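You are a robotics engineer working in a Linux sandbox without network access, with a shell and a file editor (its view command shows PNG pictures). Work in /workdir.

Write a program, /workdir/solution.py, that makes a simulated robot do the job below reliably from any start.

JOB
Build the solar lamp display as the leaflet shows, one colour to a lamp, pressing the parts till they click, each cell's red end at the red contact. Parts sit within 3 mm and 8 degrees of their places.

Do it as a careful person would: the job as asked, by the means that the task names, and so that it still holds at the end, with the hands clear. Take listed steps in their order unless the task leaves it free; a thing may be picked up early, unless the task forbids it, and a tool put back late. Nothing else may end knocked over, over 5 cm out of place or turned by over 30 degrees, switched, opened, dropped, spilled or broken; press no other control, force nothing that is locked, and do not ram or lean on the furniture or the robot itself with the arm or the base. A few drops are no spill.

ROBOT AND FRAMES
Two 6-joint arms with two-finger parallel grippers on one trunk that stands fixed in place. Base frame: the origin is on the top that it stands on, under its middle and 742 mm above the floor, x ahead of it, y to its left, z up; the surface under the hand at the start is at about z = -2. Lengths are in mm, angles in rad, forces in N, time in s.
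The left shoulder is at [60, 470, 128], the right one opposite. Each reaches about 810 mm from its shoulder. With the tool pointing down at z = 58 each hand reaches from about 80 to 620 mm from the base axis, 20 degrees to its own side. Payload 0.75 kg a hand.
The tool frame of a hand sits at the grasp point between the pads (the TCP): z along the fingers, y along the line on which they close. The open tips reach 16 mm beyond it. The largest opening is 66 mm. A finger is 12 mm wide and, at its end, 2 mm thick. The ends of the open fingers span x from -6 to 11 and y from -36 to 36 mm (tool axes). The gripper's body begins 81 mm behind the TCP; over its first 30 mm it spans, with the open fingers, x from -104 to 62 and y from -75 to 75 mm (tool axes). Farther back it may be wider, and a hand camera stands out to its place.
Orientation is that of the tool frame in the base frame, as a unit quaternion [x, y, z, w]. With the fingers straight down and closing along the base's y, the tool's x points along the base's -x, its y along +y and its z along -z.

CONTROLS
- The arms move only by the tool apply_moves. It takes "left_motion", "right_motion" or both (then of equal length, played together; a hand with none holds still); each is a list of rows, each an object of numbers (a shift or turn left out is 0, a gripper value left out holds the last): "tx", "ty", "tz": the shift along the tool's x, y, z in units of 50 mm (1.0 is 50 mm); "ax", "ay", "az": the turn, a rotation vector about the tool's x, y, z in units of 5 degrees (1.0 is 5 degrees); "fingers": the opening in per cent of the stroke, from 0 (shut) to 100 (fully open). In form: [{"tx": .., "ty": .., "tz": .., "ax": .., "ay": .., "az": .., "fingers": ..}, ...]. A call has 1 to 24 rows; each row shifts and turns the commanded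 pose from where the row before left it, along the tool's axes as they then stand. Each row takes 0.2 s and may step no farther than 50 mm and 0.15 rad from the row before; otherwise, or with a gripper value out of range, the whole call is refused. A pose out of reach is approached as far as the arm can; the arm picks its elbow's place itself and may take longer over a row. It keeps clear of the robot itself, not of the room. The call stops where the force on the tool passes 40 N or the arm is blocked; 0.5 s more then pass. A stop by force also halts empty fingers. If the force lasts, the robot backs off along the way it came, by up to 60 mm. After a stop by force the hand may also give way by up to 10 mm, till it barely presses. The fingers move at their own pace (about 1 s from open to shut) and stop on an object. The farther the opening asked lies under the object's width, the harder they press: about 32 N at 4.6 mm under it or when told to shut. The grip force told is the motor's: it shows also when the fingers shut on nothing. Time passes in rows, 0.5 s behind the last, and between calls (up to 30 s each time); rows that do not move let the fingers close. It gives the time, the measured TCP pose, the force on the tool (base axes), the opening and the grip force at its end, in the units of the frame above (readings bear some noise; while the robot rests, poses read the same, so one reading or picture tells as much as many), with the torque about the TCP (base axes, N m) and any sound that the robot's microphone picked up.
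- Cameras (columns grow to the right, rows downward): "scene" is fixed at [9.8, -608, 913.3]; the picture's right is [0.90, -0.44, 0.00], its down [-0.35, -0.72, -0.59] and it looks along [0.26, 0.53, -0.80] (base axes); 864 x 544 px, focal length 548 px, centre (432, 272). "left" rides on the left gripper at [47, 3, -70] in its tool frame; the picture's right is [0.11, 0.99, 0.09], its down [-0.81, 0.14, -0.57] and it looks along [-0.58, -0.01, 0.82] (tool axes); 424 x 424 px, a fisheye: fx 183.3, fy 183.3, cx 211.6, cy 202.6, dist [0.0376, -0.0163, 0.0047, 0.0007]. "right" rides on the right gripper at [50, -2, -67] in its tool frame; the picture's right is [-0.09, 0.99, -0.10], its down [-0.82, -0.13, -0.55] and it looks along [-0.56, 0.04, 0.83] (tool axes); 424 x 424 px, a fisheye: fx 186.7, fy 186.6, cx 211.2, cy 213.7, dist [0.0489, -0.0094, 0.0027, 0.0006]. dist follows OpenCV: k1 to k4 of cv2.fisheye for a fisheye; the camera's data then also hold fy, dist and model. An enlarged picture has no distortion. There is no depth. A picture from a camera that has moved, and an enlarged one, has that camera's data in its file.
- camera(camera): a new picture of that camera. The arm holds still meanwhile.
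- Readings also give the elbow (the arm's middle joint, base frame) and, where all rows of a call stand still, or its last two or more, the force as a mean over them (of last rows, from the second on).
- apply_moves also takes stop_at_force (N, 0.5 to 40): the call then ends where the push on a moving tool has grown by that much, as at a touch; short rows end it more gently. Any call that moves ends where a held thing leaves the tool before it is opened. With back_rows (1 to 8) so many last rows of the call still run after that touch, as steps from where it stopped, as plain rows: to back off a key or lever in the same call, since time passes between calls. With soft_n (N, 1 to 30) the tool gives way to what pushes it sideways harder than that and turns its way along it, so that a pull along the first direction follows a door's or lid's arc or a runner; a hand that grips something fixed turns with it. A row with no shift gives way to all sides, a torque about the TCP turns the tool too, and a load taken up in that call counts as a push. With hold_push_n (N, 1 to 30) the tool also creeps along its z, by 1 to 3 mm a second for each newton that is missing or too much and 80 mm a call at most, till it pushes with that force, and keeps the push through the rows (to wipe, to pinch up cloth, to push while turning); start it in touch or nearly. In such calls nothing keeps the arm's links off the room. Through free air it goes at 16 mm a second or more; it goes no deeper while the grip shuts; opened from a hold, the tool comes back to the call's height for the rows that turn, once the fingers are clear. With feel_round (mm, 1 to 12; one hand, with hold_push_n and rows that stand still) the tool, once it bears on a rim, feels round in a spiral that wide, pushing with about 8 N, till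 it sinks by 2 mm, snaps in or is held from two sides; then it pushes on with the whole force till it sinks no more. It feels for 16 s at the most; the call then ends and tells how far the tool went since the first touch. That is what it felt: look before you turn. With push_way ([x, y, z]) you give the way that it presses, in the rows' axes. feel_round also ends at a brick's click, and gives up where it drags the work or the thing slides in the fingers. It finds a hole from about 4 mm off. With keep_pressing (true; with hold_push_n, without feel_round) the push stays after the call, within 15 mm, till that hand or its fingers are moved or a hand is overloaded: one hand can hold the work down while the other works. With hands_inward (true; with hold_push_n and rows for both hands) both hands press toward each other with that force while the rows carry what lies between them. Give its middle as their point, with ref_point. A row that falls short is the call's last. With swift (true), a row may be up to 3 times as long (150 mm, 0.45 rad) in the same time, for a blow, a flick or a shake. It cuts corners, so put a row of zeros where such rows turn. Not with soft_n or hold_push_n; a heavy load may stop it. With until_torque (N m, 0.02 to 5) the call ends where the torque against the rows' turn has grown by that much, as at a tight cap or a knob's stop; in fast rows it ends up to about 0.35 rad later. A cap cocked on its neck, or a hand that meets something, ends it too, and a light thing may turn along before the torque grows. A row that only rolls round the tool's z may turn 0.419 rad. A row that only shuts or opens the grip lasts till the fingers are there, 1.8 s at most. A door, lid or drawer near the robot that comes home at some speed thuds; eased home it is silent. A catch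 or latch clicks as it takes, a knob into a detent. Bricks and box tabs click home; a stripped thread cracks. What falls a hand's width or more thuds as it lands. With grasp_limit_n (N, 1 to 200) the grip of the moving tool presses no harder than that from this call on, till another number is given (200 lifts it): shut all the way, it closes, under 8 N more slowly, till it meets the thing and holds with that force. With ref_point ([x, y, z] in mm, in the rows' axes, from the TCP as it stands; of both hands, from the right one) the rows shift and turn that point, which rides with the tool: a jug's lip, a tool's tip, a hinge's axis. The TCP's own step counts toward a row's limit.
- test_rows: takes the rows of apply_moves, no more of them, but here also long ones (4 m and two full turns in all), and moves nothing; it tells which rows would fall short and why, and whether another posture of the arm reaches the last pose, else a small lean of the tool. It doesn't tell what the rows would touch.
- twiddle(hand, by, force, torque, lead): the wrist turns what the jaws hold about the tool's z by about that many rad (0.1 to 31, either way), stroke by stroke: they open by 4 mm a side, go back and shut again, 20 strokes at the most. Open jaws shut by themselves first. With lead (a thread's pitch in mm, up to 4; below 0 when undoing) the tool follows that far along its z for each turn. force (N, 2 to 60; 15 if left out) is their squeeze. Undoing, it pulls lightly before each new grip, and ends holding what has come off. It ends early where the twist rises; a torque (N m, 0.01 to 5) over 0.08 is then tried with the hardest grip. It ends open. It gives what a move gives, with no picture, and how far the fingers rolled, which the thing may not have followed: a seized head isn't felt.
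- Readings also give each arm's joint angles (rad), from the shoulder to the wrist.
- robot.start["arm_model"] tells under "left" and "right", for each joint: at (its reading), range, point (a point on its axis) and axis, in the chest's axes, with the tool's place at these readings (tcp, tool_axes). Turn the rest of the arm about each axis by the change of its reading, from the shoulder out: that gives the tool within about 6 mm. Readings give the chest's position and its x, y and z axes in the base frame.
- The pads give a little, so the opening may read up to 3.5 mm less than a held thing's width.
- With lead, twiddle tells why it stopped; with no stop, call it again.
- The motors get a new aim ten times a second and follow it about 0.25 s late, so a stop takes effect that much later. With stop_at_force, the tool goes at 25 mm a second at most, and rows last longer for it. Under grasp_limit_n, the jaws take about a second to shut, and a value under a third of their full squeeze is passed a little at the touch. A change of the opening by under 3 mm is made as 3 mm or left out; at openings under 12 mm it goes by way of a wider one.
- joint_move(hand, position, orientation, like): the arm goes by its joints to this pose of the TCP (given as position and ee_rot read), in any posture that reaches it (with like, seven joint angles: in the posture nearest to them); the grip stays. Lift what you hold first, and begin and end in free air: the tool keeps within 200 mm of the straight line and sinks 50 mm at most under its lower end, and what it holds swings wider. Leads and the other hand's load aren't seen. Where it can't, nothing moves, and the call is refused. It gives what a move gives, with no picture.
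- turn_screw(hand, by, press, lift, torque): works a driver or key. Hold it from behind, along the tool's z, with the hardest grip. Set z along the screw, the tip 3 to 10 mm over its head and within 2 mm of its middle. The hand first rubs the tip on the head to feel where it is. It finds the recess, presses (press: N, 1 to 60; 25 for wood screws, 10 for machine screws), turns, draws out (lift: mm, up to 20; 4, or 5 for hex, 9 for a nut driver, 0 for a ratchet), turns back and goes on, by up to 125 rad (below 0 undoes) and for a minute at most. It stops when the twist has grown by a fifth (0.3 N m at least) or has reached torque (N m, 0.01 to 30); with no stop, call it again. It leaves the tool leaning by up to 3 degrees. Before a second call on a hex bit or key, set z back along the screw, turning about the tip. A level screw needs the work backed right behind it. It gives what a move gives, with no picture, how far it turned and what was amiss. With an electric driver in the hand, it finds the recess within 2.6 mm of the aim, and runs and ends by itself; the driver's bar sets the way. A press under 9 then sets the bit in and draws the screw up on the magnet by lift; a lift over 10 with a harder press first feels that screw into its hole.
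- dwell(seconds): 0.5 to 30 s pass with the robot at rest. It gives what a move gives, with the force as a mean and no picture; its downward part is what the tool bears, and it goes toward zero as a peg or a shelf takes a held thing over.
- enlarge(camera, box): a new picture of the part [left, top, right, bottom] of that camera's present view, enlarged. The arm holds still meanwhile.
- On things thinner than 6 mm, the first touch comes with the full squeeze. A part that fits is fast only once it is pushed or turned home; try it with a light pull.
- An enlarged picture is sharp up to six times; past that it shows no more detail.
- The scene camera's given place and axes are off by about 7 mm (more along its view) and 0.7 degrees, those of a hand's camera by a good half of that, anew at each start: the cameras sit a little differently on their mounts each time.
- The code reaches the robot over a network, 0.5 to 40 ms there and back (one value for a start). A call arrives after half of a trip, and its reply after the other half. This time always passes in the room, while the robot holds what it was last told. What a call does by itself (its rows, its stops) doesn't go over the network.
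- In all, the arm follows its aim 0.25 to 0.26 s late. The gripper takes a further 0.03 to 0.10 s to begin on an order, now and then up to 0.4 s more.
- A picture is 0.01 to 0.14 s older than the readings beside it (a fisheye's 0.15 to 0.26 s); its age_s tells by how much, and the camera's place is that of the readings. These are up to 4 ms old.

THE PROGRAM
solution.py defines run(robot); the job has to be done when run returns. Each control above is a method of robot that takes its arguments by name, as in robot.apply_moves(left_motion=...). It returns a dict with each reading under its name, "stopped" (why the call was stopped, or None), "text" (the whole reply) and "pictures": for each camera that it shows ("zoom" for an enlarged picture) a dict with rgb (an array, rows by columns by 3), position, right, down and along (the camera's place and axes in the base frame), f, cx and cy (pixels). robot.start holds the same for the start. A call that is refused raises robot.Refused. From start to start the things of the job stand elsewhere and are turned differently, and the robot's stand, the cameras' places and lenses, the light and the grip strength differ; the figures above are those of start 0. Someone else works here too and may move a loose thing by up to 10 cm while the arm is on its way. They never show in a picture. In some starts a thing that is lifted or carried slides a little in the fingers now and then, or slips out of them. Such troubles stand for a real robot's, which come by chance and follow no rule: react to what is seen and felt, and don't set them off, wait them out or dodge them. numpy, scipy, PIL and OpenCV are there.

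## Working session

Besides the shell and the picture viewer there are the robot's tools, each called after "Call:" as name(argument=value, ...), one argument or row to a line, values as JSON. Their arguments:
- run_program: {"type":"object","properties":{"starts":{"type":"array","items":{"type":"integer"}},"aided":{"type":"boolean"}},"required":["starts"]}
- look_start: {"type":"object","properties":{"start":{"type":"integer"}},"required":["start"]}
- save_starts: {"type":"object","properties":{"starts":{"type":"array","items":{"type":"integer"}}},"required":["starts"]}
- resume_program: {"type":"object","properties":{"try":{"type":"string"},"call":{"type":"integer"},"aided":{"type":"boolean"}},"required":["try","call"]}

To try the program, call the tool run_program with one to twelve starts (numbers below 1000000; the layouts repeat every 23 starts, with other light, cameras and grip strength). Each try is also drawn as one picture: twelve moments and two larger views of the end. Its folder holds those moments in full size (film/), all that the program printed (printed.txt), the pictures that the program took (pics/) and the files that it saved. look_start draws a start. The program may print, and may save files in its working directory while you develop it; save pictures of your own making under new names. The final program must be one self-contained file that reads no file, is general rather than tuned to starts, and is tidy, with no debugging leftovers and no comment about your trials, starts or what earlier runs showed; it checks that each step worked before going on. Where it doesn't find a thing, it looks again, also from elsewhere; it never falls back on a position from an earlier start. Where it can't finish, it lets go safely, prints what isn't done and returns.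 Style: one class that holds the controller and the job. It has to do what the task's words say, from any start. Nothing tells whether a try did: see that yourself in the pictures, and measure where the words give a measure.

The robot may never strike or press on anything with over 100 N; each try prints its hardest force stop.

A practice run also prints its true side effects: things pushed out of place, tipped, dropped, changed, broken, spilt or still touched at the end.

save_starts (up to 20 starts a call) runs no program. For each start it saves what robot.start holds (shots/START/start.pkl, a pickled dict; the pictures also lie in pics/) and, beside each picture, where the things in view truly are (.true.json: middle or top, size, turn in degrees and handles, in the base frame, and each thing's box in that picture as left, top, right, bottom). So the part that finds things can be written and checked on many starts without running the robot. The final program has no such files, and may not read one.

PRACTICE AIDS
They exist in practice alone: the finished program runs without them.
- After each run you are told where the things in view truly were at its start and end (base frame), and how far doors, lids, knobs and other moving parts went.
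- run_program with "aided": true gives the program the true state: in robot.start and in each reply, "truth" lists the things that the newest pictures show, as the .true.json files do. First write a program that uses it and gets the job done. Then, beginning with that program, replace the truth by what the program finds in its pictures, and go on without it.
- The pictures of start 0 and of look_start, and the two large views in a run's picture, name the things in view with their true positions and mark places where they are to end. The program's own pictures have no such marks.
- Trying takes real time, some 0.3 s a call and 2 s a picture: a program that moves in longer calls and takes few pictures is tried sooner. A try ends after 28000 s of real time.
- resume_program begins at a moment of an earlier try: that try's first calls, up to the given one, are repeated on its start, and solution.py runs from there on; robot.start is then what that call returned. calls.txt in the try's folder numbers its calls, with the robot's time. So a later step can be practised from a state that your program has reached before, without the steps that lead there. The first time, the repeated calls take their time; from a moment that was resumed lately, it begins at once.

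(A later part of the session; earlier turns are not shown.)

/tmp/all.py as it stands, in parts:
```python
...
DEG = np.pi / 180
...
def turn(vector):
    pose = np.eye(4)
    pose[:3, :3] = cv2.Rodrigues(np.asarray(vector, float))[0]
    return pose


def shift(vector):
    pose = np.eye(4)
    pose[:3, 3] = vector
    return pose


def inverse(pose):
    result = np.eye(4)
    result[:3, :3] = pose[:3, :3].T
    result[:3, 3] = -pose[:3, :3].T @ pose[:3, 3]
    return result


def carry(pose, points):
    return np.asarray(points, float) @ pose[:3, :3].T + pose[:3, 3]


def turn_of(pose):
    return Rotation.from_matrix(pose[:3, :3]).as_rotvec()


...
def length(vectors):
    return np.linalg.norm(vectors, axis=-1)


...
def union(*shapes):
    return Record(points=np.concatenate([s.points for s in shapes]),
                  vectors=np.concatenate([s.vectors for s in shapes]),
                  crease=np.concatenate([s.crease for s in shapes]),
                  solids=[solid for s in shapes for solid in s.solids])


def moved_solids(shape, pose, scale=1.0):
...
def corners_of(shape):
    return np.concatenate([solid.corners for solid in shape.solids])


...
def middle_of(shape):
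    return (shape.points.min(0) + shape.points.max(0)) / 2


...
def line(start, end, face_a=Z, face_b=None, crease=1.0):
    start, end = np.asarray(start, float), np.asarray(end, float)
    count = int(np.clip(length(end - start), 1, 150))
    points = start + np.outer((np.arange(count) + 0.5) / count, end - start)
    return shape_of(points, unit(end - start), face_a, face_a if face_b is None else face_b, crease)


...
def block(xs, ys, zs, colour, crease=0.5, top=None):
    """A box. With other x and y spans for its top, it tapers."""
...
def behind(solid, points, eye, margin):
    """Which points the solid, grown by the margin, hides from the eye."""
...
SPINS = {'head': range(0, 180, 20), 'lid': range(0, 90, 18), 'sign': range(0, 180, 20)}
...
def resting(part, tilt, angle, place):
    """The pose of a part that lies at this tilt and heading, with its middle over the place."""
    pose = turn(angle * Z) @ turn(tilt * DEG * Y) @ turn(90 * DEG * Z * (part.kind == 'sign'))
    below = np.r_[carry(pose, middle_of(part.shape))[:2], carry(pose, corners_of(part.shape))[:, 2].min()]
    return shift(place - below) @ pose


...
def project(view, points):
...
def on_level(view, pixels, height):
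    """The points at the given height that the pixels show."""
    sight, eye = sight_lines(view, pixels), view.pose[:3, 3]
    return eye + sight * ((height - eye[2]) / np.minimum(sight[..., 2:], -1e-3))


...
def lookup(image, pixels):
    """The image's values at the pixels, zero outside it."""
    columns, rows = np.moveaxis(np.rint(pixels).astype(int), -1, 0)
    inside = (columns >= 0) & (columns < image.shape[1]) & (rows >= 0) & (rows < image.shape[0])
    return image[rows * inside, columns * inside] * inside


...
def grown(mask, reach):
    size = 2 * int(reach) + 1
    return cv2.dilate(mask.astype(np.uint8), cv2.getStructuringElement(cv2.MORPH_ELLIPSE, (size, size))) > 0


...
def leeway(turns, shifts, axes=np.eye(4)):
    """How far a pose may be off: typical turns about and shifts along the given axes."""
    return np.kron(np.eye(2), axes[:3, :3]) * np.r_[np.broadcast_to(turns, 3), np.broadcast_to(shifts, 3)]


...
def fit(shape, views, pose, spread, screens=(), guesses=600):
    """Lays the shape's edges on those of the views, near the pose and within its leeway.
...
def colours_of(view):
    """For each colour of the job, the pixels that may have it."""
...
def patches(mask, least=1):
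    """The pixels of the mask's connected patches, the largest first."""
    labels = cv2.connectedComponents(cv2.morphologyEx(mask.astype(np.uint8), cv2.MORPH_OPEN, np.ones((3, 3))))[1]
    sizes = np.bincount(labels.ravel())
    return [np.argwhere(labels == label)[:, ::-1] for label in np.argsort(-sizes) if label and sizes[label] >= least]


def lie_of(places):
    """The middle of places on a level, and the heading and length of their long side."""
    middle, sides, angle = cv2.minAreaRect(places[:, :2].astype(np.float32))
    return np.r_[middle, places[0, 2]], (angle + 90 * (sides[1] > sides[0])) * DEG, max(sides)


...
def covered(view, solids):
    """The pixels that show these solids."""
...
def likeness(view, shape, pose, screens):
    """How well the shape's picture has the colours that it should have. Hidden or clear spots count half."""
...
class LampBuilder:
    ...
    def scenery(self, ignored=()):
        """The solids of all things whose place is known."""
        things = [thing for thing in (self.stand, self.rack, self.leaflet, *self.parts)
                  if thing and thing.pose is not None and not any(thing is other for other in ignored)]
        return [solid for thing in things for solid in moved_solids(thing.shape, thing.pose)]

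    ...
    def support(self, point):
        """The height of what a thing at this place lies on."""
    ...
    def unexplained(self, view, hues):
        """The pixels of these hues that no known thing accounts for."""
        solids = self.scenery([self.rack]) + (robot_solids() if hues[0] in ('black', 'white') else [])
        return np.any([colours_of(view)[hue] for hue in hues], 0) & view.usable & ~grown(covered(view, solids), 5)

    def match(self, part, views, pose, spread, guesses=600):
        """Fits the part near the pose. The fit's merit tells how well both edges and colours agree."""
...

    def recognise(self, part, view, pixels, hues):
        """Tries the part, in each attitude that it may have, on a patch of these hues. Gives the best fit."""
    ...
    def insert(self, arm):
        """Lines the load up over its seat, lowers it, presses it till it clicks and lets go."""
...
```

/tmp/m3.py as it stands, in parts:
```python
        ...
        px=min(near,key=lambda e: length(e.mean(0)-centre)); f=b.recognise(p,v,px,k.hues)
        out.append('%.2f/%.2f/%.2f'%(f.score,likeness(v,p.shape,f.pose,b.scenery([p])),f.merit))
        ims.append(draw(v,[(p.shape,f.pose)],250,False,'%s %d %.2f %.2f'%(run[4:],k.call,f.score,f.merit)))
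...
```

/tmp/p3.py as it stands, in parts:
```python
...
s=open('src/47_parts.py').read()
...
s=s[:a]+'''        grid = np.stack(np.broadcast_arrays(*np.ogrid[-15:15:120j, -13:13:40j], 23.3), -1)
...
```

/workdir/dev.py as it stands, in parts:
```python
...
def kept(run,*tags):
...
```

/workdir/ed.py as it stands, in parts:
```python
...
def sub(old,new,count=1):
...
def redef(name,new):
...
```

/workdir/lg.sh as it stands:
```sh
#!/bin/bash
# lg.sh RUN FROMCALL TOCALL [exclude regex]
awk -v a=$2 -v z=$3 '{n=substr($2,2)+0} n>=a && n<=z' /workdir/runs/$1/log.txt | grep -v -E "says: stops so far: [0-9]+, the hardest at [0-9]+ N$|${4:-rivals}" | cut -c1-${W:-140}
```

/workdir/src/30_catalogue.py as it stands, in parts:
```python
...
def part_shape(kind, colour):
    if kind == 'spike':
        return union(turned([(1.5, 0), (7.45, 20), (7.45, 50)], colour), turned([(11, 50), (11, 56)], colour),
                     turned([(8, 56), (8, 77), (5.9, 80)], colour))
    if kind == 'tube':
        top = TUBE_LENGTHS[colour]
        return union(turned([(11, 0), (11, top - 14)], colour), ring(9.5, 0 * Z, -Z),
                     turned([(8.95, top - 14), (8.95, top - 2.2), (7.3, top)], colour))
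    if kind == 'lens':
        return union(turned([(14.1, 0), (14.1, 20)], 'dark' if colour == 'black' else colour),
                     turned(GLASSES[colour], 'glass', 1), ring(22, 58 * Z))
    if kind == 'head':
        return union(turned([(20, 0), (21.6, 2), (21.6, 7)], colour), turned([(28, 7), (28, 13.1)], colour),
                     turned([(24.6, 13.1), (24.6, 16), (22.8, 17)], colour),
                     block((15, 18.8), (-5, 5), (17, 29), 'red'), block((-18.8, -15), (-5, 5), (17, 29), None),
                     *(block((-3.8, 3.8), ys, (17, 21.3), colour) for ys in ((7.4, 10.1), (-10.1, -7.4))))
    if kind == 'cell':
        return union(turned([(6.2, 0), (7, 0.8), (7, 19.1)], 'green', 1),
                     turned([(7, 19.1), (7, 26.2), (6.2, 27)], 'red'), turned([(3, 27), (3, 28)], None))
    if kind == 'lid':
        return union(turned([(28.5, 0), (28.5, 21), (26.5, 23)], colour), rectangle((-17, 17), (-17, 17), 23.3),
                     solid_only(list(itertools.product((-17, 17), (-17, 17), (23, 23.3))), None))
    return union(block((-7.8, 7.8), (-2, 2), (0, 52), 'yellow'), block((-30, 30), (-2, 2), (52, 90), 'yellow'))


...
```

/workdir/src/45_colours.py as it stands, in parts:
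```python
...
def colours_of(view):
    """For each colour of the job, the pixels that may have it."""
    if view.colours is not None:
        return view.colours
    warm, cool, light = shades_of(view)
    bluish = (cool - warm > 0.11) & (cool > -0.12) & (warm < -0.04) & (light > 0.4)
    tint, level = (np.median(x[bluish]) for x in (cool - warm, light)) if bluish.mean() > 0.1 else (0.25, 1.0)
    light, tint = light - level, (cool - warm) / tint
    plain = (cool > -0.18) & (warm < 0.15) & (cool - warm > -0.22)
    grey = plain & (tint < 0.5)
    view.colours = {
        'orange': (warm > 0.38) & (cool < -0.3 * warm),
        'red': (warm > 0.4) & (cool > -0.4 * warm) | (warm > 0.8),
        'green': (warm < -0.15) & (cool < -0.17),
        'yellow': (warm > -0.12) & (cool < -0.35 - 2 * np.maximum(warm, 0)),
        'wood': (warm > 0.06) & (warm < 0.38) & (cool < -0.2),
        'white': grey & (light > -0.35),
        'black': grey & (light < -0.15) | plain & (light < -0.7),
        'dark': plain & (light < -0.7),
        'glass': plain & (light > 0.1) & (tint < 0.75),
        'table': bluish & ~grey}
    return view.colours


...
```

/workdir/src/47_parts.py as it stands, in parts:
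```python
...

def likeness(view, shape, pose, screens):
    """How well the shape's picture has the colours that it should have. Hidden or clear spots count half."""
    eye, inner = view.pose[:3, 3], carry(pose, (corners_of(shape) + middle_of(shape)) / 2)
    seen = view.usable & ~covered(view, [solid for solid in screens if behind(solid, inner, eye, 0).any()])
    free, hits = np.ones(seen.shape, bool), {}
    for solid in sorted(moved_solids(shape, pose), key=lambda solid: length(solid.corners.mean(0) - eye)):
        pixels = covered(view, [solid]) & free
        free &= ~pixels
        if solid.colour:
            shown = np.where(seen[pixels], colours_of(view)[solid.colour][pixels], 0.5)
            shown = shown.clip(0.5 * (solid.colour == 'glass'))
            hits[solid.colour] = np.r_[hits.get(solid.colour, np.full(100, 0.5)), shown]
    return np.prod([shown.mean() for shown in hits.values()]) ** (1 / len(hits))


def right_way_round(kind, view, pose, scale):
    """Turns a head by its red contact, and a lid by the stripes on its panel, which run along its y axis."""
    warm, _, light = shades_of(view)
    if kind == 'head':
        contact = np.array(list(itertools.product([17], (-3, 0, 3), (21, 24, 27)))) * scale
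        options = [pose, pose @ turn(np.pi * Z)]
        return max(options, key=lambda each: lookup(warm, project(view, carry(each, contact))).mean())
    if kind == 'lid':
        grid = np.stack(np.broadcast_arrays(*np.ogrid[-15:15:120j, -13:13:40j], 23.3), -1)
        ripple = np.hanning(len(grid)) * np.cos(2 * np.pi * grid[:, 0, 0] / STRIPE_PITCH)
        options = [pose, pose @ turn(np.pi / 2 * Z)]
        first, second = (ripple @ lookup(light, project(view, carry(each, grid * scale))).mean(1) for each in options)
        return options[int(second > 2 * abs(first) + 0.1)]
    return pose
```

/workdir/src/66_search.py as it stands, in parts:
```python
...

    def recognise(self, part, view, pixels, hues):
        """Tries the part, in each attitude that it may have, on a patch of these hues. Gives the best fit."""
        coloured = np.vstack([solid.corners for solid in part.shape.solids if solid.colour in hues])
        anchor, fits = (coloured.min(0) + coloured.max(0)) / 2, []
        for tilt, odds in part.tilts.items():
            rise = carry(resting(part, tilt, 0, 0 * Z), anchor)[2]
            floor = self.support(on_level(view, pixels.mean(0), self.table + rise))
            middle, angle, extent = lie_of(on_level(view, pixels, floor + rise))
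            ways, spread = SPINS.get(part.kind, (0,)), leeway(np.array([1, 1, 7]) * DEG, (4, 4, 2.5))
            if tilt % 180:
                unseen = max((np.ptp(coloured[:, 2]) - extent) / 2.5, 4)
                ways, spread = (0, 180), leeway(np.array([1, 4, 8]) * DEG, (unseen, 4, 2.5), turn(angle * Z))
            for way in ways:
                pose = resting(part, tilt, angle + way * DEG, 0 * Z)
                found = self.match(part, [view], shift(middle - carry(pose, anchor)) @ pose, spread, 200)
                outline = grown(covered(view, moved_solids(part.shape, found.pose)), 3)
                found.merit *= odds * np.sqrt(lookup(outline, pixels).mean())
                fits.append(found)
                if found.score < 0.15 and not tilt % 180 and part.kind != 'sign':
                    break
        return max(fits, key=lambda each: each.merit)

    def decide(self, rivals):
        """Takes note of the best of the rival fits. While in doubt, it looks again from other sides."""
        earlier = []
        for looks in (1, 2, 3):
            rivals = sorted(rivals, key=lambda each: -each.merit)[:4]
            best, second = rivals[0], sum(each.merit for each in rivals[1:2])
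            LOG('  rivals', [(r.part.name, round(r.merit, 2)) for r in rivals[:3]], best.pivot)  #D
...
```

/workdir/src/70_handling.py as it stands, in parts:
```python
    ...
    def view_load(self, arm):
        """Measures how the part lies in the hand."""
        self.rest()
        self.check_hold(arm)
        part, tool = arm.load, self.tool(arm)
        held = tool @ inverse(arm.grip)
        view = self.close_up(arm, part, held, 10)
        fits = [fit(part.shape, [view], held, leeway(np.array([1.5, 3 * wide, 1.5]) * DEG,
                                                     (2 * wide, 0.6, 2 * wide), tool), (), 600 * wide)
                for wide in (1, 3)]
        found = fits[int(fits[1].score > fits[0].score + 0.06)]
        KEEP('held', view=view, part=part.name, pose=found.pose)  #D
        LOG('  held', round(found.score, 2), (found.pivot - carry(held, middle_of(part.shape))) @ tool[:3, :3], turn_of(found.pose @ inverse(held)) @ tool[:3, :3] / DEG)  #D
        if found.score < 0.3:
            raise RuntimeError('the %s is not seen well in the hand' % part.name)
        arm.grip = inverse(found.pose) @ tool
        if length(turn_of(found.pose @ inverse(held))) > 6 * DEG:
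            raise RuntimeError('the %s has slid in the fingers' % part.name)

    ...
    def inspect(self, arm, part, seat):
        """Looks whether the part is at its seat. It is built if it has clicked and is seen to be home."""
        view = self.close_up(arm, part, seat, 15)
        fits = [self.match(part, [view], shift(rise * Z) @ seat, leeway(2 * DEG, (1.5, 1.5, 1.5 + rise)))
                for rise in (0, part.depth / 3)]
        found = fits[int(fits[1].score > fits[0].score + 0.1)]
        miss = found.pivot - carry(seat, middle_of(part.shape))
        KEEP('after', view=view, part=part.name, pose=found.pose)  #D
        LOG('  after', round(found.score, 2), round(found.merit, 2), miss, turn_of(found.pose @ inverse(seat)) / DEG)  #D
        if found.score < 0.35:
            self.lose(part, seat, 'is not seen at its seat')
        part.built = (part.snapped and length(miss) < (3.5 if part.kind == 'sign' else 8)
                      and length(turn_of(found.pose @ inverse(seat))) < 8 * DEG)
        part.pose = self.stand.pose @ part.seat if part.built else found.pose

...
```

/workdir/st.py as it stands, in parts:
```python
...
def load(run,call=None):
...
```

View /workdir/v/vw.png

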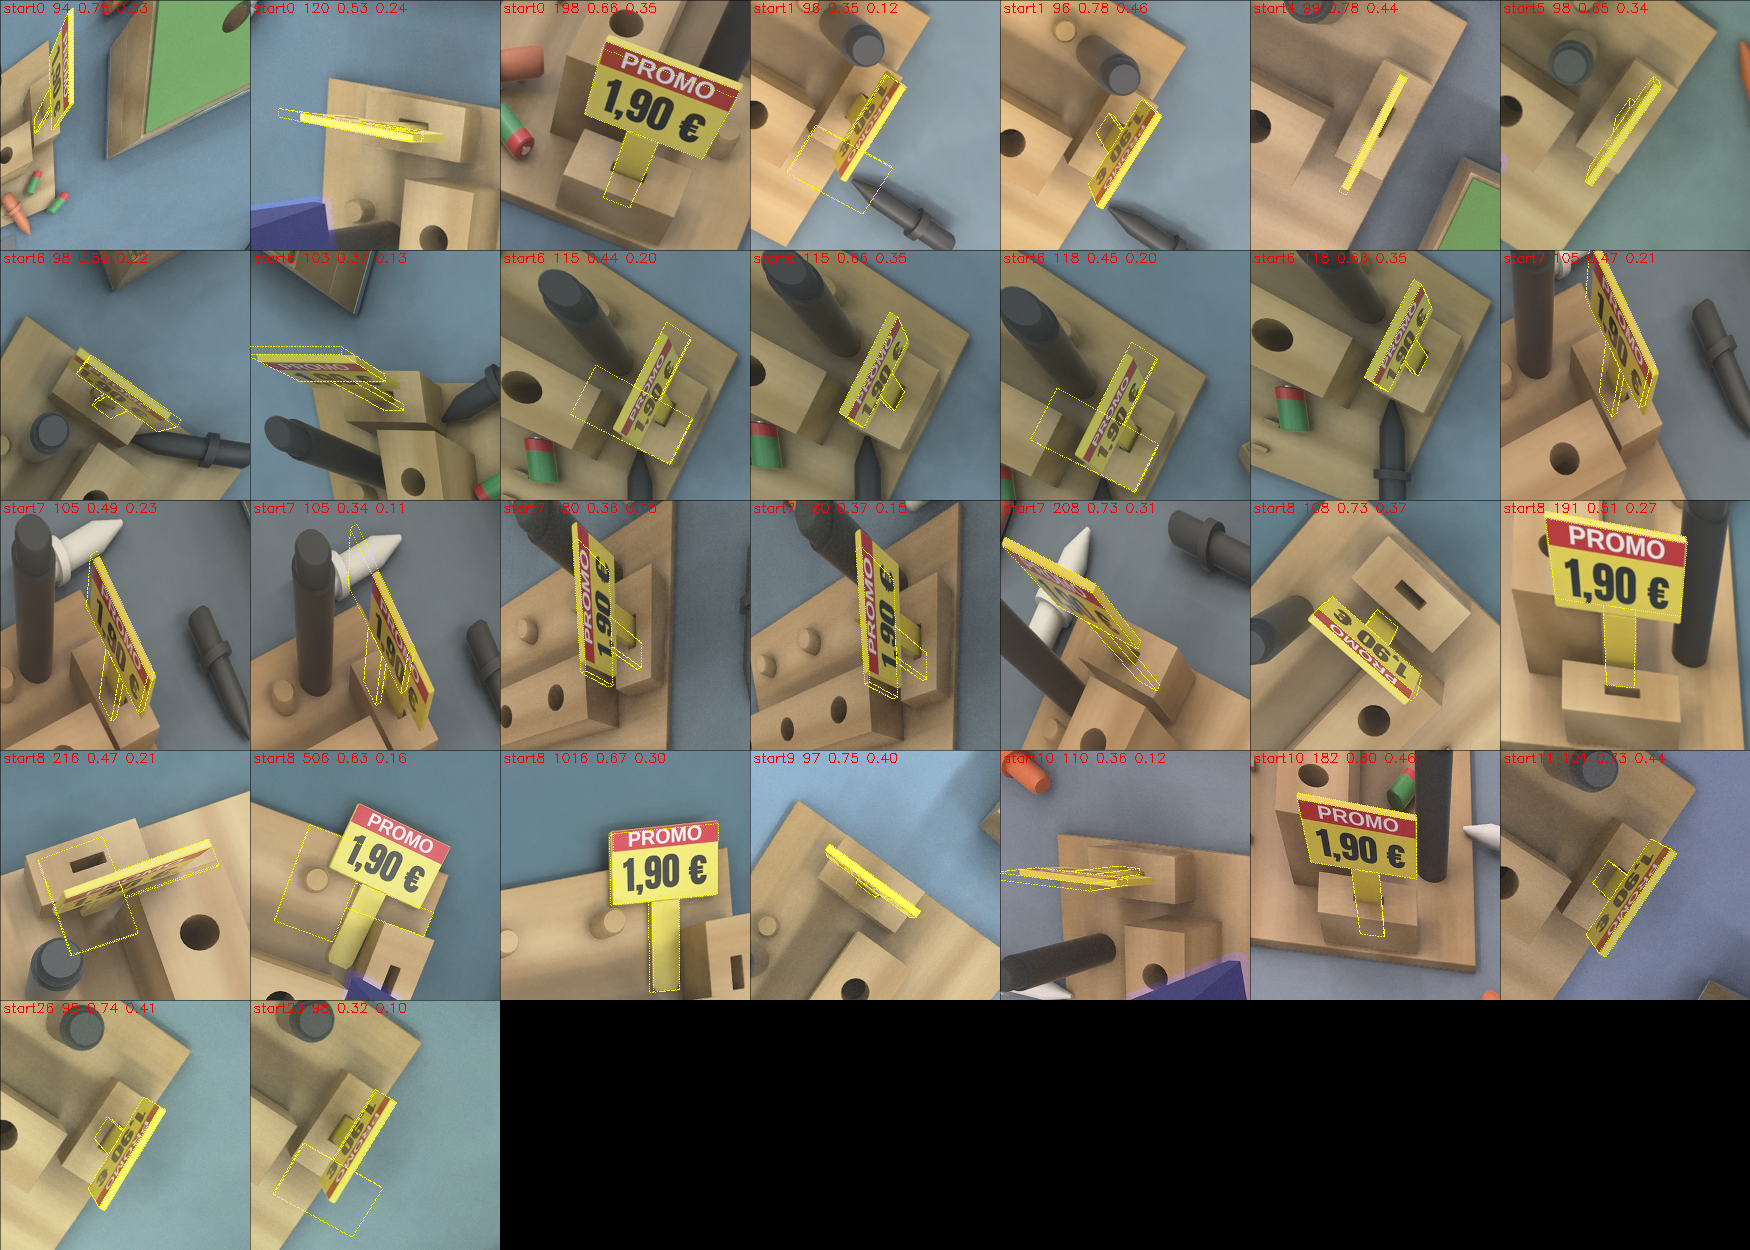

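```bash
cd /workdir && export OPENBLAS_NUM_THREADS=1; cp -r src /tmp/src_025; cat ed.py; cat > /tmp/m4.py <<'E'
import sys; sys.path.insert(0,'/workdir')
from st import *
# all seeds of the survey: merit of the right part, and the best wrong one
res=[]
for run in sys.argv[2:]:
    b=load(run); final={id(p):p.pose for p in b.parts}; end=kept(run,'state')[0].call
    for k in kept(run,'seed'):
        if k.call>end or k.hues==('yellow',): continue
        v=k.view; centre=project(v,k.place)
        cand=[p for p in b.parts if p.pose is not None and any(s.colour in k.hues and s.colour!='red' for s in p.shape.solids)]
        p=min(cand,key=lambda p: length(project(v,carry(p.pose,middle_of(p.shape)))-centre))
        if length(project(v,carry(p.pose,middle_of(p.shape)))-centre)>70: continue
        p.pose=None
        near=[px for px in patches(b.unexplained(v,k.hues),300) if length(px-centre).min()<50]
        if near:
            px=min(near,key=lambda e: length(e.mean(0)-centre)); f=b.recognise(p,v,px,k.hues)
            res.append((run,k.call,p.name,f.merit,length(f.pivot-carry(final[id(p)],middle_of(p.shape)))))
        p.pose=final[id(p)]
pickle.dump(res,open(sys.argv[1],'wb'))
E
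(python /tmp/m4.py /tmp/r_a0.pkl 024_start0 024_start1 024_start4 024_start5 024_start6 & python /tmp/m4.py /tmp/r_a1.pkl 025_start7 025_start8 025_start9 025_start10 025_start11 025_start26; wait) 2>&1 | tail
```

```text
import glob
def sub(old,new,count=1):
    hits=[f for f in glob.glob('/workdir/src/*.py') if old in open(f).read()]
    n=sum(open(f).read().count(old) for f in hits)
    assert n==count or (count==0 and n>0),(n,old[:80])
    for f in hits:
        s=open(f).read(); open(f,'w').write(s.replace(old,new))
def redef(name,new):
    "replace a whole def (function or method)"
    import re
    for f in glob.glob('/workdir/src/*.py'):
        s=open(f).read(); m=re.search(r'^( {0,4})def %s\('%name,s,re.M)
        if m and (len(m.group(1))==len(new)-len(new.lstrip(' ')) or not new):
            ind=len(m.group(1)); e=re.search(r'\n\n+(?= {0,%d}\S)|\n*\Z'%ind,s[m.end():])
            open(f,'w').write(s[:m.start()]+new.rstrip('\n')+s[m.end()+(e.start() if new else e.end()):]); return
    raise KeyError(name)
```

```bash
cd /workdir && export OPENBLAS_NUM_THREADS=1; python - <<'E'
from ed import *
sub("""    return union(block((-7.8, 7.8), (-2, 2), (0, 52), 'yellow'), block((-30, 30), (-2, 2), (52, 90), 'yellow'))""",
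"""    return union(block((-7.8, 7.8), (-2, 2), (0, 52), 'yellow'), block((-30, 30), (-2, 2), (52, 90), 'yellow'),
                 *(line((-29, 2 * side, 78.8), (29, 2 * side, 78.8), side * Y) for side in (-1, 1)))""")
sub("""    grey = plain & (tint < 0.5)
""","""    grey = plain & (tint < 0.5)
    yellow = ndimage.binary_opening((warm > -0.12) & (cool < -0.35 - 2 * np.maximum(warm, 0)))
    lettering = view.focal[0] / 45
""")
sub("""        'yellow': (warm > -0.12) & (cool < -0.35 - 2 * np.maximum(warm, 0)),""","""        'yellow': ~grown(~grown(yellow, lettering), lettering),""")
redef('recognise','''    def recognise(self, part, view, pixels, hues):
        """Tries the part, in each attitude that it may have, on a patch of these hues. Gives the best fit."""
        coloured = Record(solids=[solid for solid in part.shape.solids if solid.colour in hues])
        low, high, fits = corners_of(coloured).min(0), corners_of(coloured).max(0), []
        for tilt, odds in part.tilts.items():
            height = carry(resting(part, tilt, 0, 0 * Z), (low + high) / 2)[2]
            floor = self.support(on_level(view, pixels.mean(0), self.table + height))
            middle, angle, extent = lie_of(on_level(view, pixels, floor + height))
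            ways, spread = SPINS.get(part.kind, (0,)), leeway(np.array([1, 1, 7]) * DEG, (4, 4, 2.5))
            if tilt % 180:
                unseen = max((high[2] - low[2] - extent) / 2.5, 4)
                ways, spread = (0, 180), leeway(np.array([1, 4, 8]) * DEG, (unseen, 4, 2.5), turn(angle * Z))
            if tilt and part.kind == 'sign':
                ways = range(0, 360, 20)
            for way in ways:
                pose = resting(part, tilt, angle + way * DEG, 0 * Z)
                pose = shift(middle - carry(pose, (low + high) / 2)) @ pose
                drawn = np.argwhere(covered(view, moved_solids(coloured, pose)))[:, ::-1]
                if part.kind == 'sign' and len(drawn):
                    pose = shift(np.subtract(*on_level(view, [pixels.mean(0), drawn.mean(0)], floor + height))) @ pose
                found = self.match(part, [view], pose, spread, 200)
                outline = grown(covered(view, moved_solids(part.shape, found.pose)), 3)
                found.merit *= odds * np.sqrt(lookup(outline, pixels).mean())
                fits.append(found)
                if found.score < 0.15 and not tilt % 180 and part.kind != 'sign':
                    break
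        return max(fits, key=lambda each: each.merit)
''')
E
time python /tmp/m3.py
```

```text
024_start0 0.68/0.48/0.27 0.60/0.53/0.32 0.54/0.89/0.47
024_start1 0.79/0.69/0.54 0.78/0.69/0.53
024_start4 0.80/0.58/0.46
024_start5 0.58/0.52/0.30
024_start6 0.72/0.53/0.38 0.75/0.58/0.43 0.66/0.74/0.48 0.67/0.74/0.49 0.68/0.74/0.50 0.66/0.74/0.49
025_start7 0.77/0.73/0.56 0.78/0.73/0.57 0.79/0.73/0.58 0.36/0.73/0.24 0.36/0.73/0.24 0.35/0.44/0.14
025_start8 0.62/0.78/0.44 0.63/0.67/0.41 0.30/0.50/0.13 0.73/0.57/0.37 0.72/0.53/0.34
025_start9 0.69/0.53/0.37
025_start10 0.68/0.50/0.34 0.77/0.90/0.69
025_start11 0.75/0.63/0.47
025_start26 0.75/0.70/0.53 0.76/0.70/0.54
real	0m37.169s
user	0m35.162s
sys	0m1.629s
```

View /workdir/v/vw.png

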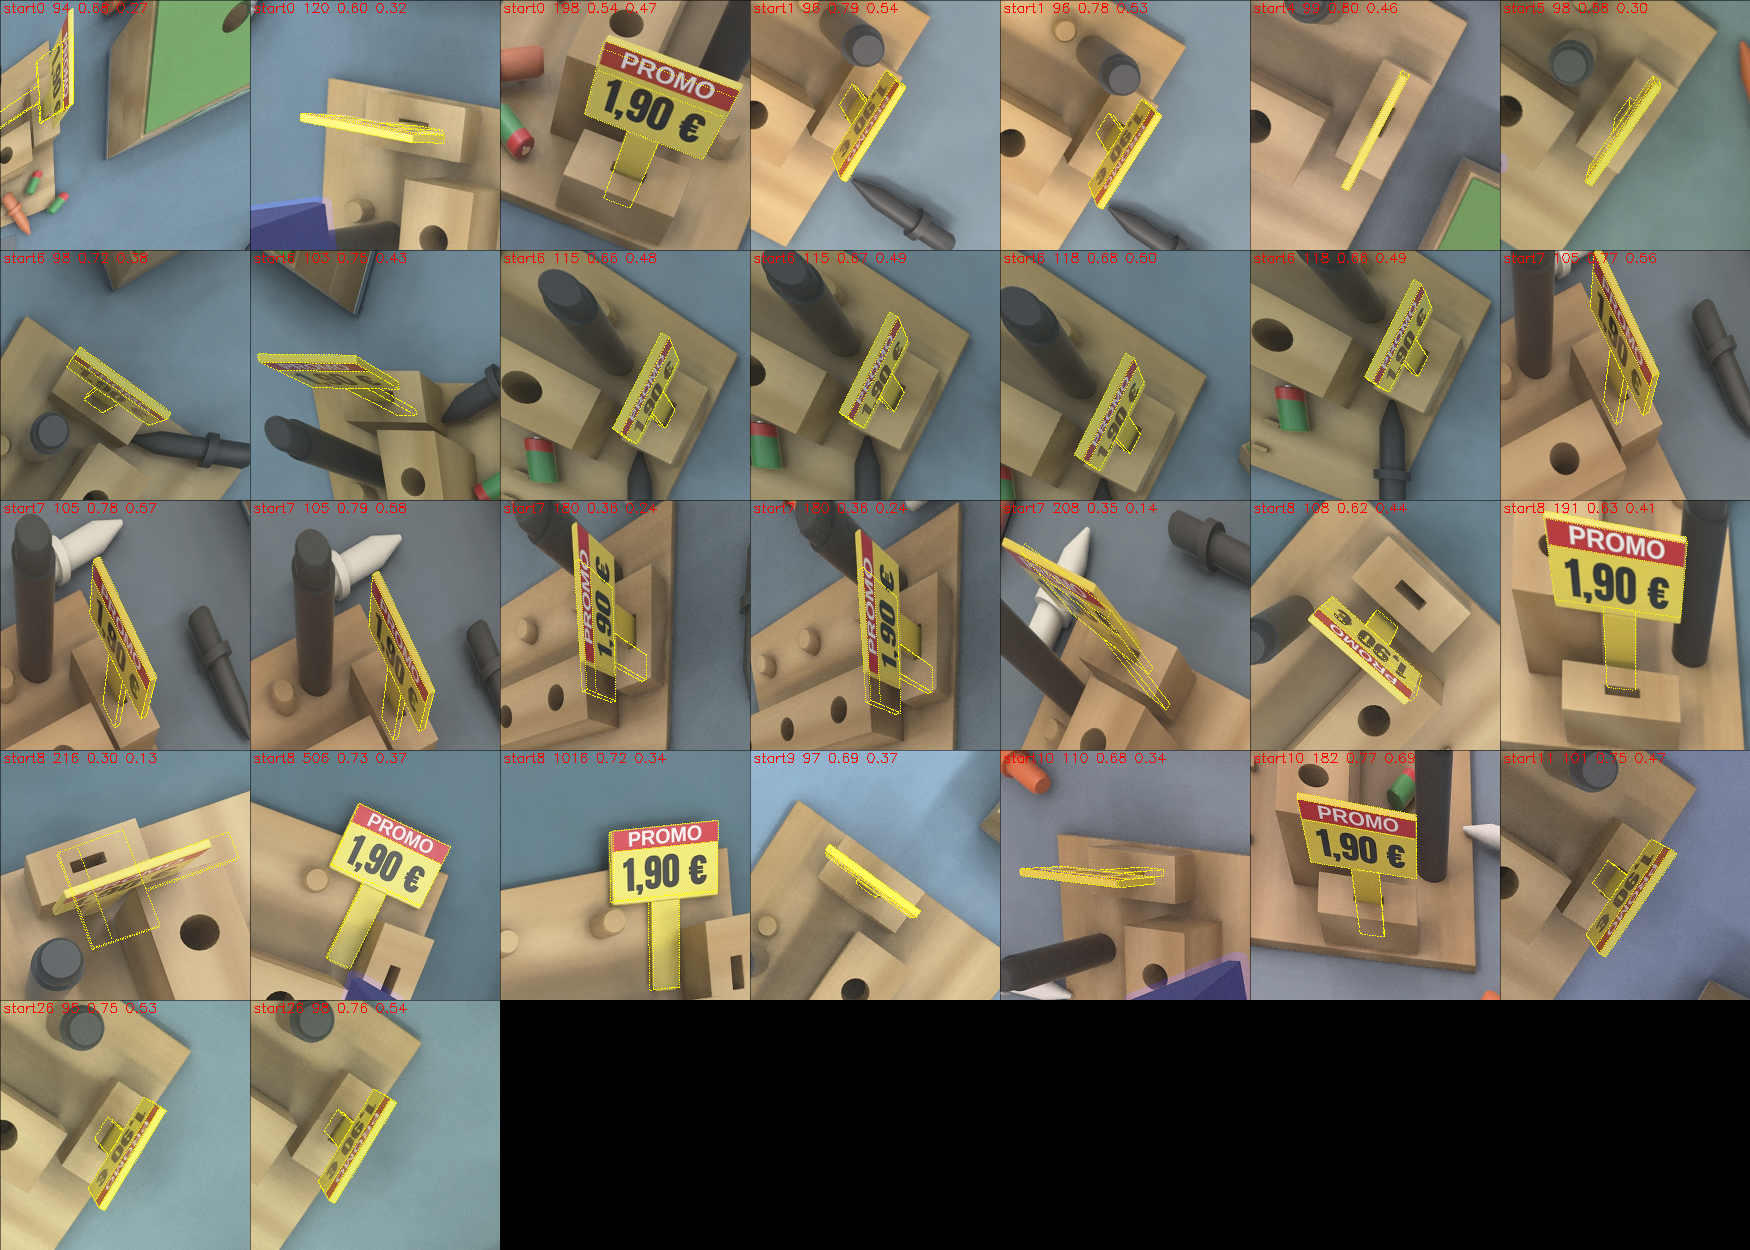

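```bash
cd /workdir && export OPENBLAS_NUM_THREADS=1; python - <<'E'
from ed import *
redef('likeness','''def likeness(view, shape, pose, screens):
    """How well the shape's picture has the colours that it should have. Hidden or clear spots count half."""
    eye, solids = view.pose[:3, 3], moved_solids(shape, pose)

    def hiding(solids, screens):
        inner = np.vstack([(solid.corners + solid.corners.mean(0)) / 2 for solid in solids])
        return [screen for screen in screens if behind(screen, inner, eye, 0).any()]

    free, hits, screens = np.ones(view.usable.shape, bool), {}, hiding(solids, screens)
    for solid in sorted(solids, key=lambda solid: length(solid.corners.mean(0) - eye)):
        pixels = covered(view, [solid]) & free
        free &= ~pixels
        if solid.colour:
            seen = view.usable & ~covered(view, hiding([solid], screens))
            shown = np.where(seen[pixels], colours_of(view)[solid.colour][pixels], 0.5)
            shown = shown.clip(0.5 * (solid.colour == 'glass'))
            hits[solid.colour] = np.r_[hits.get(solid.colour, np.full(100, 0.5)), shown]
    return np.prod([shown.mean() for shown in hits.values()]) ** (1 / len(hits))
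''')
redef('recognise','''    def recognise(self, part, view, pixels, hues):
        """Tries the part, in each attitude that it may have, on a patch of these hues. Gives the best fit."""
        coloured = Record(solids=[solid for solid in part.shape.solids if solid.colour in hues])
        low, high, fits = corners_of(coloured).min(0), corners_of(coloured).max(0), []

        def attempt(pose, spread, odds, guesses):
            found = self.match(part, [view], pose, spread, guesses)
            outline = grown(covered(view, moved_solids(part.shape, found.pose)), 3)
            found.merit *= odds * np.sqrt(lookup(outline, pixels).mean())
            found.odds = odds
            fits.append(found)

        for tilt, odds in part.tilts.items():
            height = carry(resting(part, tilt, 0, 0 * Z), (low + high) / 2)[2]
            height += self.support(on_level(view, pixels.mean(0), self.table + height))
            middle, angle, extent = lie_of(on_level(view, pixels, height))
            ways, spread = SPINS.get(part.kind, (0,)), leeway(np.array([1, 1, 7]) * DEG, (4, 4, 2.5))
            if tilt % 180:
                unseen = max((high[2] - low[2] - extent) / 2.5, 4)
                ways = range(0, 360, 20 if part.kind == 'sign' else 180)
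                spread = leeway(np.array([1, 4, 8]) * DEG, (unseen, 4, 2.5), turn(angle * Z))
            for way in ways:
                pose = resting(part, tilt, angle + way * DEG, 0 * Z)
                pose = shift(middle - carry(pose, (low + high) / 2)) @ pose
                if part.kind == 'sign':
                    drawn = np.vstack([pixels[:1], np.argwhere(covered(view, moved_solids(coloured, pose)))[:, ::-1]])
                    pose = shift(np.subtract(*on_level(view, [pixels.mean(0), drawn.mean(0)], height))) @ pose
                attempt(pose, spread, odds, 200)
                if fits[-1].score < 0.15 and not tilt % 180 and part.kind != 'sign':
                    break
        best = max(fits, key=lambda each: each.merit)
        attempt(best.pose, leeway(np.array([1, 1, 5]) * DEG, (9, 9, 1.5)), best.odds, 1500)
        return max(best, fits[-1], key=lambda each: each.merit)
''')
E
time python /tmp/m3.py; (python /tmp/m4.py /tmp/r_b0.pkl 024_start0 024_start1 024_start4 024_start5 024_start6 & python /tmp/m4.py /tmp/r_b1.pkl 025_start7 025_start8 025_start9 025_start10 025_start11 025_start26; wait) 2>&1 | tail; cat > /tmp/m5.py <<'E'
import pickle,numpy as np,sys
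A=sum((pickle.load(open('/tmp/r_%s%d.pkl'%(sys.argv[1],i),'rb')) for i in (0,1)),[]);B=sum((pickle.load(open('/tmp/r_%s%d.pkl'%(sys.argv[2],i),'rb')) for i in (0,1)),[])
print(len(A),len(B),np.mean([a[3] for a in A]),np.mean([a[3] for a in B]))
for a,b in zip(A,B):
    if abs(a[3]-b[3])>0.08 or b[3]<0.35 or abs(a[4]-b[4])>3: print(a[0],a[1],a[2],'%.2f -> %.2f  d %.1f -> %.1f'%(a[3],b[3],a[4],b[4]))
E
python /tmp/m5.py a b
```

```text
024_start0 0.68/0.48/0.28 0.69/0.62/0.42 0.60/0.90/0.53
024_start1 0.79/0.89/0.70 0.78/0.89/0.69
024_start4 0.80/0.83/0.66
024_start5 0.61/0.72/0.44
024_start6 0.73/0.71/0.51 0.75/0.68/0.50 0.67/0.91/0.60 0.67/0.91/0.61 0.69/0.91/0.62 0.67/0.91/0.60
025_start7 0.78/0.83/0.64 0.78/0.83/0.65 0.79/0.83/0.66 0.66/0.87/0.57 0.65/0.87/0.57 0.73/0.52/0.38
025_start8 0.67/0.95/0.62 0.65/0.67/0.42 0.30/0.50/0.13 0.73/0.57/0.37 0.72/0.53/0.34
025_start9 0.70/0.84/0.59
025_start10 0.70/0.61/0.42 0.77/0.90/0.69
025_start11 0.75/0.88/0.66
025_start26 0.75/0.88/0.66 0.76/0.88/0.68
237 237 0.563030508351671 0.5715138114836257
024_start0 101 orange cell 0.13 -> 0.13  d 12.0 -> 12.0
024_start0 101 white cell 0.07 -> 0.07  d 8.9 -> 8.8
024_start0 101 black cell 0.10 -> 0.10  d 12.7 -> 12.7
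024_start0 110 black spike 0.25 -> 0.46  d 8.1 -> 2.1
024_start1 104 white cell 0.08 -> 0.08  d 8.5 -> 8.5
024_start1 127 white head 0.11 -> 0.13  d 7.6 -> 6.0
024_start4 109 white cell 0.04 -> 0.09  d 17.9 -> 18.0
024_start4 143 orange lens 0.24 -> 0.62  d 5.1 -> 2.5
024_start5 113 black cell 0.10 -> 0.10  d 13.9 -> 13.9
024_start5 113 orange cell 0.13 -> 0.13  d 6.7 -> 6.7
024_start5 130 white lens 0.20 -> 0.21  d 24.1 -> 24.7
024_start5 145 orange lens 0.22 -> 0.62  d 3.4 -> 1.4
024_start6 82 orange cell 0.08 -> 0.08  d 12.2 -> 12.1
025_start7 105 white cell 0.10 -> 0.10  d 10.2 -> 10.2
025_start7 105 black cell 0.03 -> 0.03  d 9.9 -> 9.9
025_start8 87 orange cell 0.08 -> 0.08  d 9.8 -> 9.8
025_start8 87 black cell 0.03 -> 0.03  d 15.6 -> 15.6
025_start8 87 white cell 0.06 -> 0.06  d 8.3 -> 8.3
025_start8 95 black tube 0.38 -> 0.52  d 5.1 -> 2.9
025_start8 119 black cell 0.08 -> 0.08  d 11.8 -> 11.8
025_start9 88 orange cell 0.13 -> 0.11  d 17.7 -> 17.8
025_start9 88 white cell 0.05 -> 0.05  d 17.4 -> 17.4
025_start9 88 black cell 0.04 -> 0.04  d 14.5 -> 14.5
025_start10 86 orange cell 0.05 -> 0.05  d 13.5 -> 13.5
025_start10 86 white cell 0.04 -> 0.04  d 6.0 -> 6.0
025_start10 95 black cell 0.14 -> 0.14  d 12.2 -> 12.2
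025_start11 87 orange cell 0.04 -> 0.04  d 17.4 -> 17.4
025_start11 110 white cell 0.06 -> 0.06  d 7.4 -> 7.4
025_start26 80 black spike 0.21 -> 0.21  d 10.7 -> 10.6
real	0m39.808s
user	0m38.027s
sys	0m1.347s
```

```bash
cd /workdir && export OPENBLAS_NUM_THREADS=1; W=170 ./lg.sh 025_start11 843 880; python vw.py 025_start11 pick,held,local,after 844 880 4 380; grep -h "TROUBLE\|STOPPED" runs/02[2345]*/log.txt | sed -E 's/^ *[0-9.]+ #[0-9]+ //; s/(orange|white|black) //' | sort | uniq -c | sort -rn | cut -c1-150
```

```text
1182.4 #844   see 0.8 0.69 [ 422.8 -173.9    5.3] [ 3.2 -4.  -0.6] [-0.2  0.2  0.3]
1189.5 #850   see 0.81 0.74 [ 422.9 -173.8    5.4] [0.  0.1 0.1] [-0. -0. -0.]
1191.2 #851   down [ 0.7  0.4 -0.1]
1192.6 #852   gap 55.2 55.8 29.8 [ 0.3  0.4 -0.4]
1203.7 #857   held 0.53 [ 0.3 -0.   0.7] [-0.  -0.2 -0.6]
1203.7 #859   seat 0.7 0.72 318 [-1.3  1.1  2.3] [-0.2  0.2  0. ] [-0.2  0.1  0.6]
1210.0 #864   held 0.55 [ 0. -0. -0.] [-0.3  0.  -0.7]
1210.0 #866   seat 0.68 0.75 274 [-1.3  0.8  2.1] [-0.2  0.3 -0.1] [-0.1  0.1  0.5]
1212.2 #867   hover [-0.6  0.1  7.7]
1213.7 #868   press 0 False [5.2, 9.9, 3.6] [-1.2  0.4  1.1]
1215.0 #869   press 0 False [4.0, 6.8, 7.0] [-0.1  1.2  1.4]
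1216.0 #870   press 6 False [-0.8, -1.3, 6.6] [-0.6  0.5  1.2]
1216.9 #871   press 12 False [3.7, 6.8, 14.8] [-0.8 -0.1  1.1]
1217.8 #872   press 18 True [-2.5, -5.5, 13.2] [-0.3 -0.1  0.1]
1224.3 #879   after 0.5 0.45 [-0.3  0.1  0.4] [0.1 0.4 0.7]
1224.3 #879   TRUE black lid [-0.7  1.   1.5] -173 1
1224.3 #879 STATE black lid
1224.3 #879 price sign cost 5.0 left lean 55 open 20 RELAY [389.8 141.5   1. ]
7
     24 TROUBLE the fingers did not get round the lens
     24 TROUBLE the fingers did not get round the cell
     18 TROUBLE no free way for the left arm
      5 TROUBLE the tube is not where it was
      4 TROUBLE no free way for the right arm
      3 TROUBLE the price sign did not go into its seat
      3 TROUBLE the lens is not where it was
      3 TROUBLE the fingers did not get round the tube
      3 TROUBLE the cell is not in the fingers
      2 STOPPED left None
      1 TROUBLE the spike is not in the fingers
      1 TROUBLE the spike did not come up
      1 TROUBLE the lens has slid in the fingers
      1 TROUBLE the lens did not go into its seat
      1 TROUBLE the cell is not where it was
      1 TROUBLE the cell is not seen at its seat
      1 STOPPED left stopped in row 9 (left hand): the held thing left the tool; the commanded pose is now the measured one
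      1 STOPPED left stopped in row 3 (left hand): the force on the tool passed its limit at 44 N (the readings are from after the stop); the commande
```

View /workdir/v/vw.png

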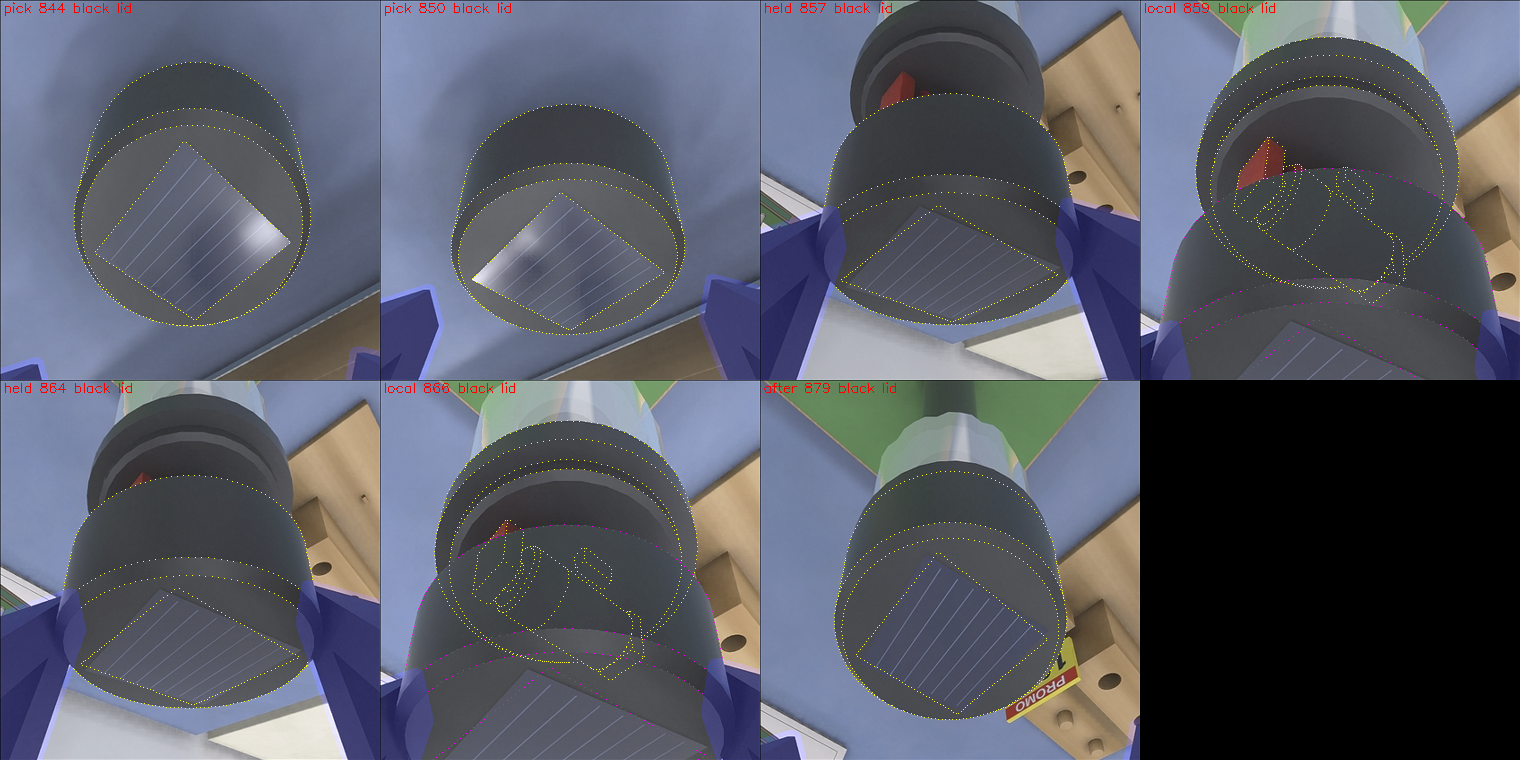

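```bash
cd /workdir && export OPENBLAS_NUM_THREADS=1; grep -c "pop" runs/02[2345]*/log.txt | grep -v ":0"; grep -h "heard" runs/02[2345]*/log.txt | sed -E 's/.*heard: ([a-z ,]+).*/\1/' | sort | uniq -c; python - <<'E'
from ed import *
sub('''def right_way_round(''','''def respun(part, view, found, screens=()):
    """A better fit for a head or a lid, which can turn about its axis with little to show for it."""
    spread = leeway(np.array([0.3, 0.3, 2]) * DEG, 0.3, found.pose)
    fits = [fit(part.shape, [view], found.pose @ turn(angle * DEG * Z), spread, screens, 60)
            for angle in range(-16, 17, 4) if part.kind in ('head', 'lid')]
    return max(fits + [found], key=lambda each: each.score + 0.02 * (each is found))


def right_way_round(''')
sub("found = fits[int(fits[1].score > fits[0].score + 0.06)]","found = respun(part, view, fits[int(fits[1].score > fits[0].score + 0.06)])")
sub("found = fits[int(fits[1].score > fits[0].score + 0.1)]","found = respun(part, view, fits[int(fits[1].score > fits[0].score + 0.1)], self.scenery([part]))")
sub("round(found.score, 2), round(found.merit, 2), miss,","round(found.score, 2), miss,")
E
cat > /tmp/m6.py <<'E'
import sys; sys.path.insert(0,'/workdir')
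from st import *
for run in sys.argv[1:]:
    b=load(run); P={p.name:p for p in b.parts}; out=[]
    for k in kept(run,'held','after'):
        p=P[k.part]
        if p.kind not in('head','lid'): continue
        f=fit(p.shape,[k.view],k.pose,leeway(0.1*DEG,0.1),(),10); g=respun(p,k.view,f)
        if g is not f: out.append('%s %s %d %.2f->%.2f %.1f;'%(k.tag,k.part,k.call,f.score,g.score,turn_of(inverse(f.pose)@g.pose)[2]/DEG))
    print(run,*out)
E
python /tmp/m6.py 024_start0 024_start1 024_start4 024_start5 024_start6 & python /tmp/m6.py 025_start7 025_start8 025_start9 025_start10 025_start11 025_start26; wait; grep -h "TRUE.*\(lid\|head\|cell\)" runs/02[45]*/log.txt | awk '{print $5, $(NF-1)}' | sort | uniq -c | awk '{printf "%s:%s x%s, ",$2,$3,$1}'
```

```text
runs/024_start5/log.txt:1
      1 pop
024_start0
024_start1
024_start4
024_start5
024_start6
025_start7
025_start8
025_start9
025_start10
025_start11 held black lid 857 0.53->0.78 7.4; held black lid 864 0.55->0.79 6.9; after black lid 879 0.50->0.67 6.4;
025_start26
cell:-1 x5, cell:0 x23, cell:1 x1, cell:55 x1, head:-1 x2, head:0 x19, head:1 x3, lid:-1 x2, lid:-173 x1, lid:-179 x4, lid:-180 x8, lid:0 x8, lid:1 x1, 
```

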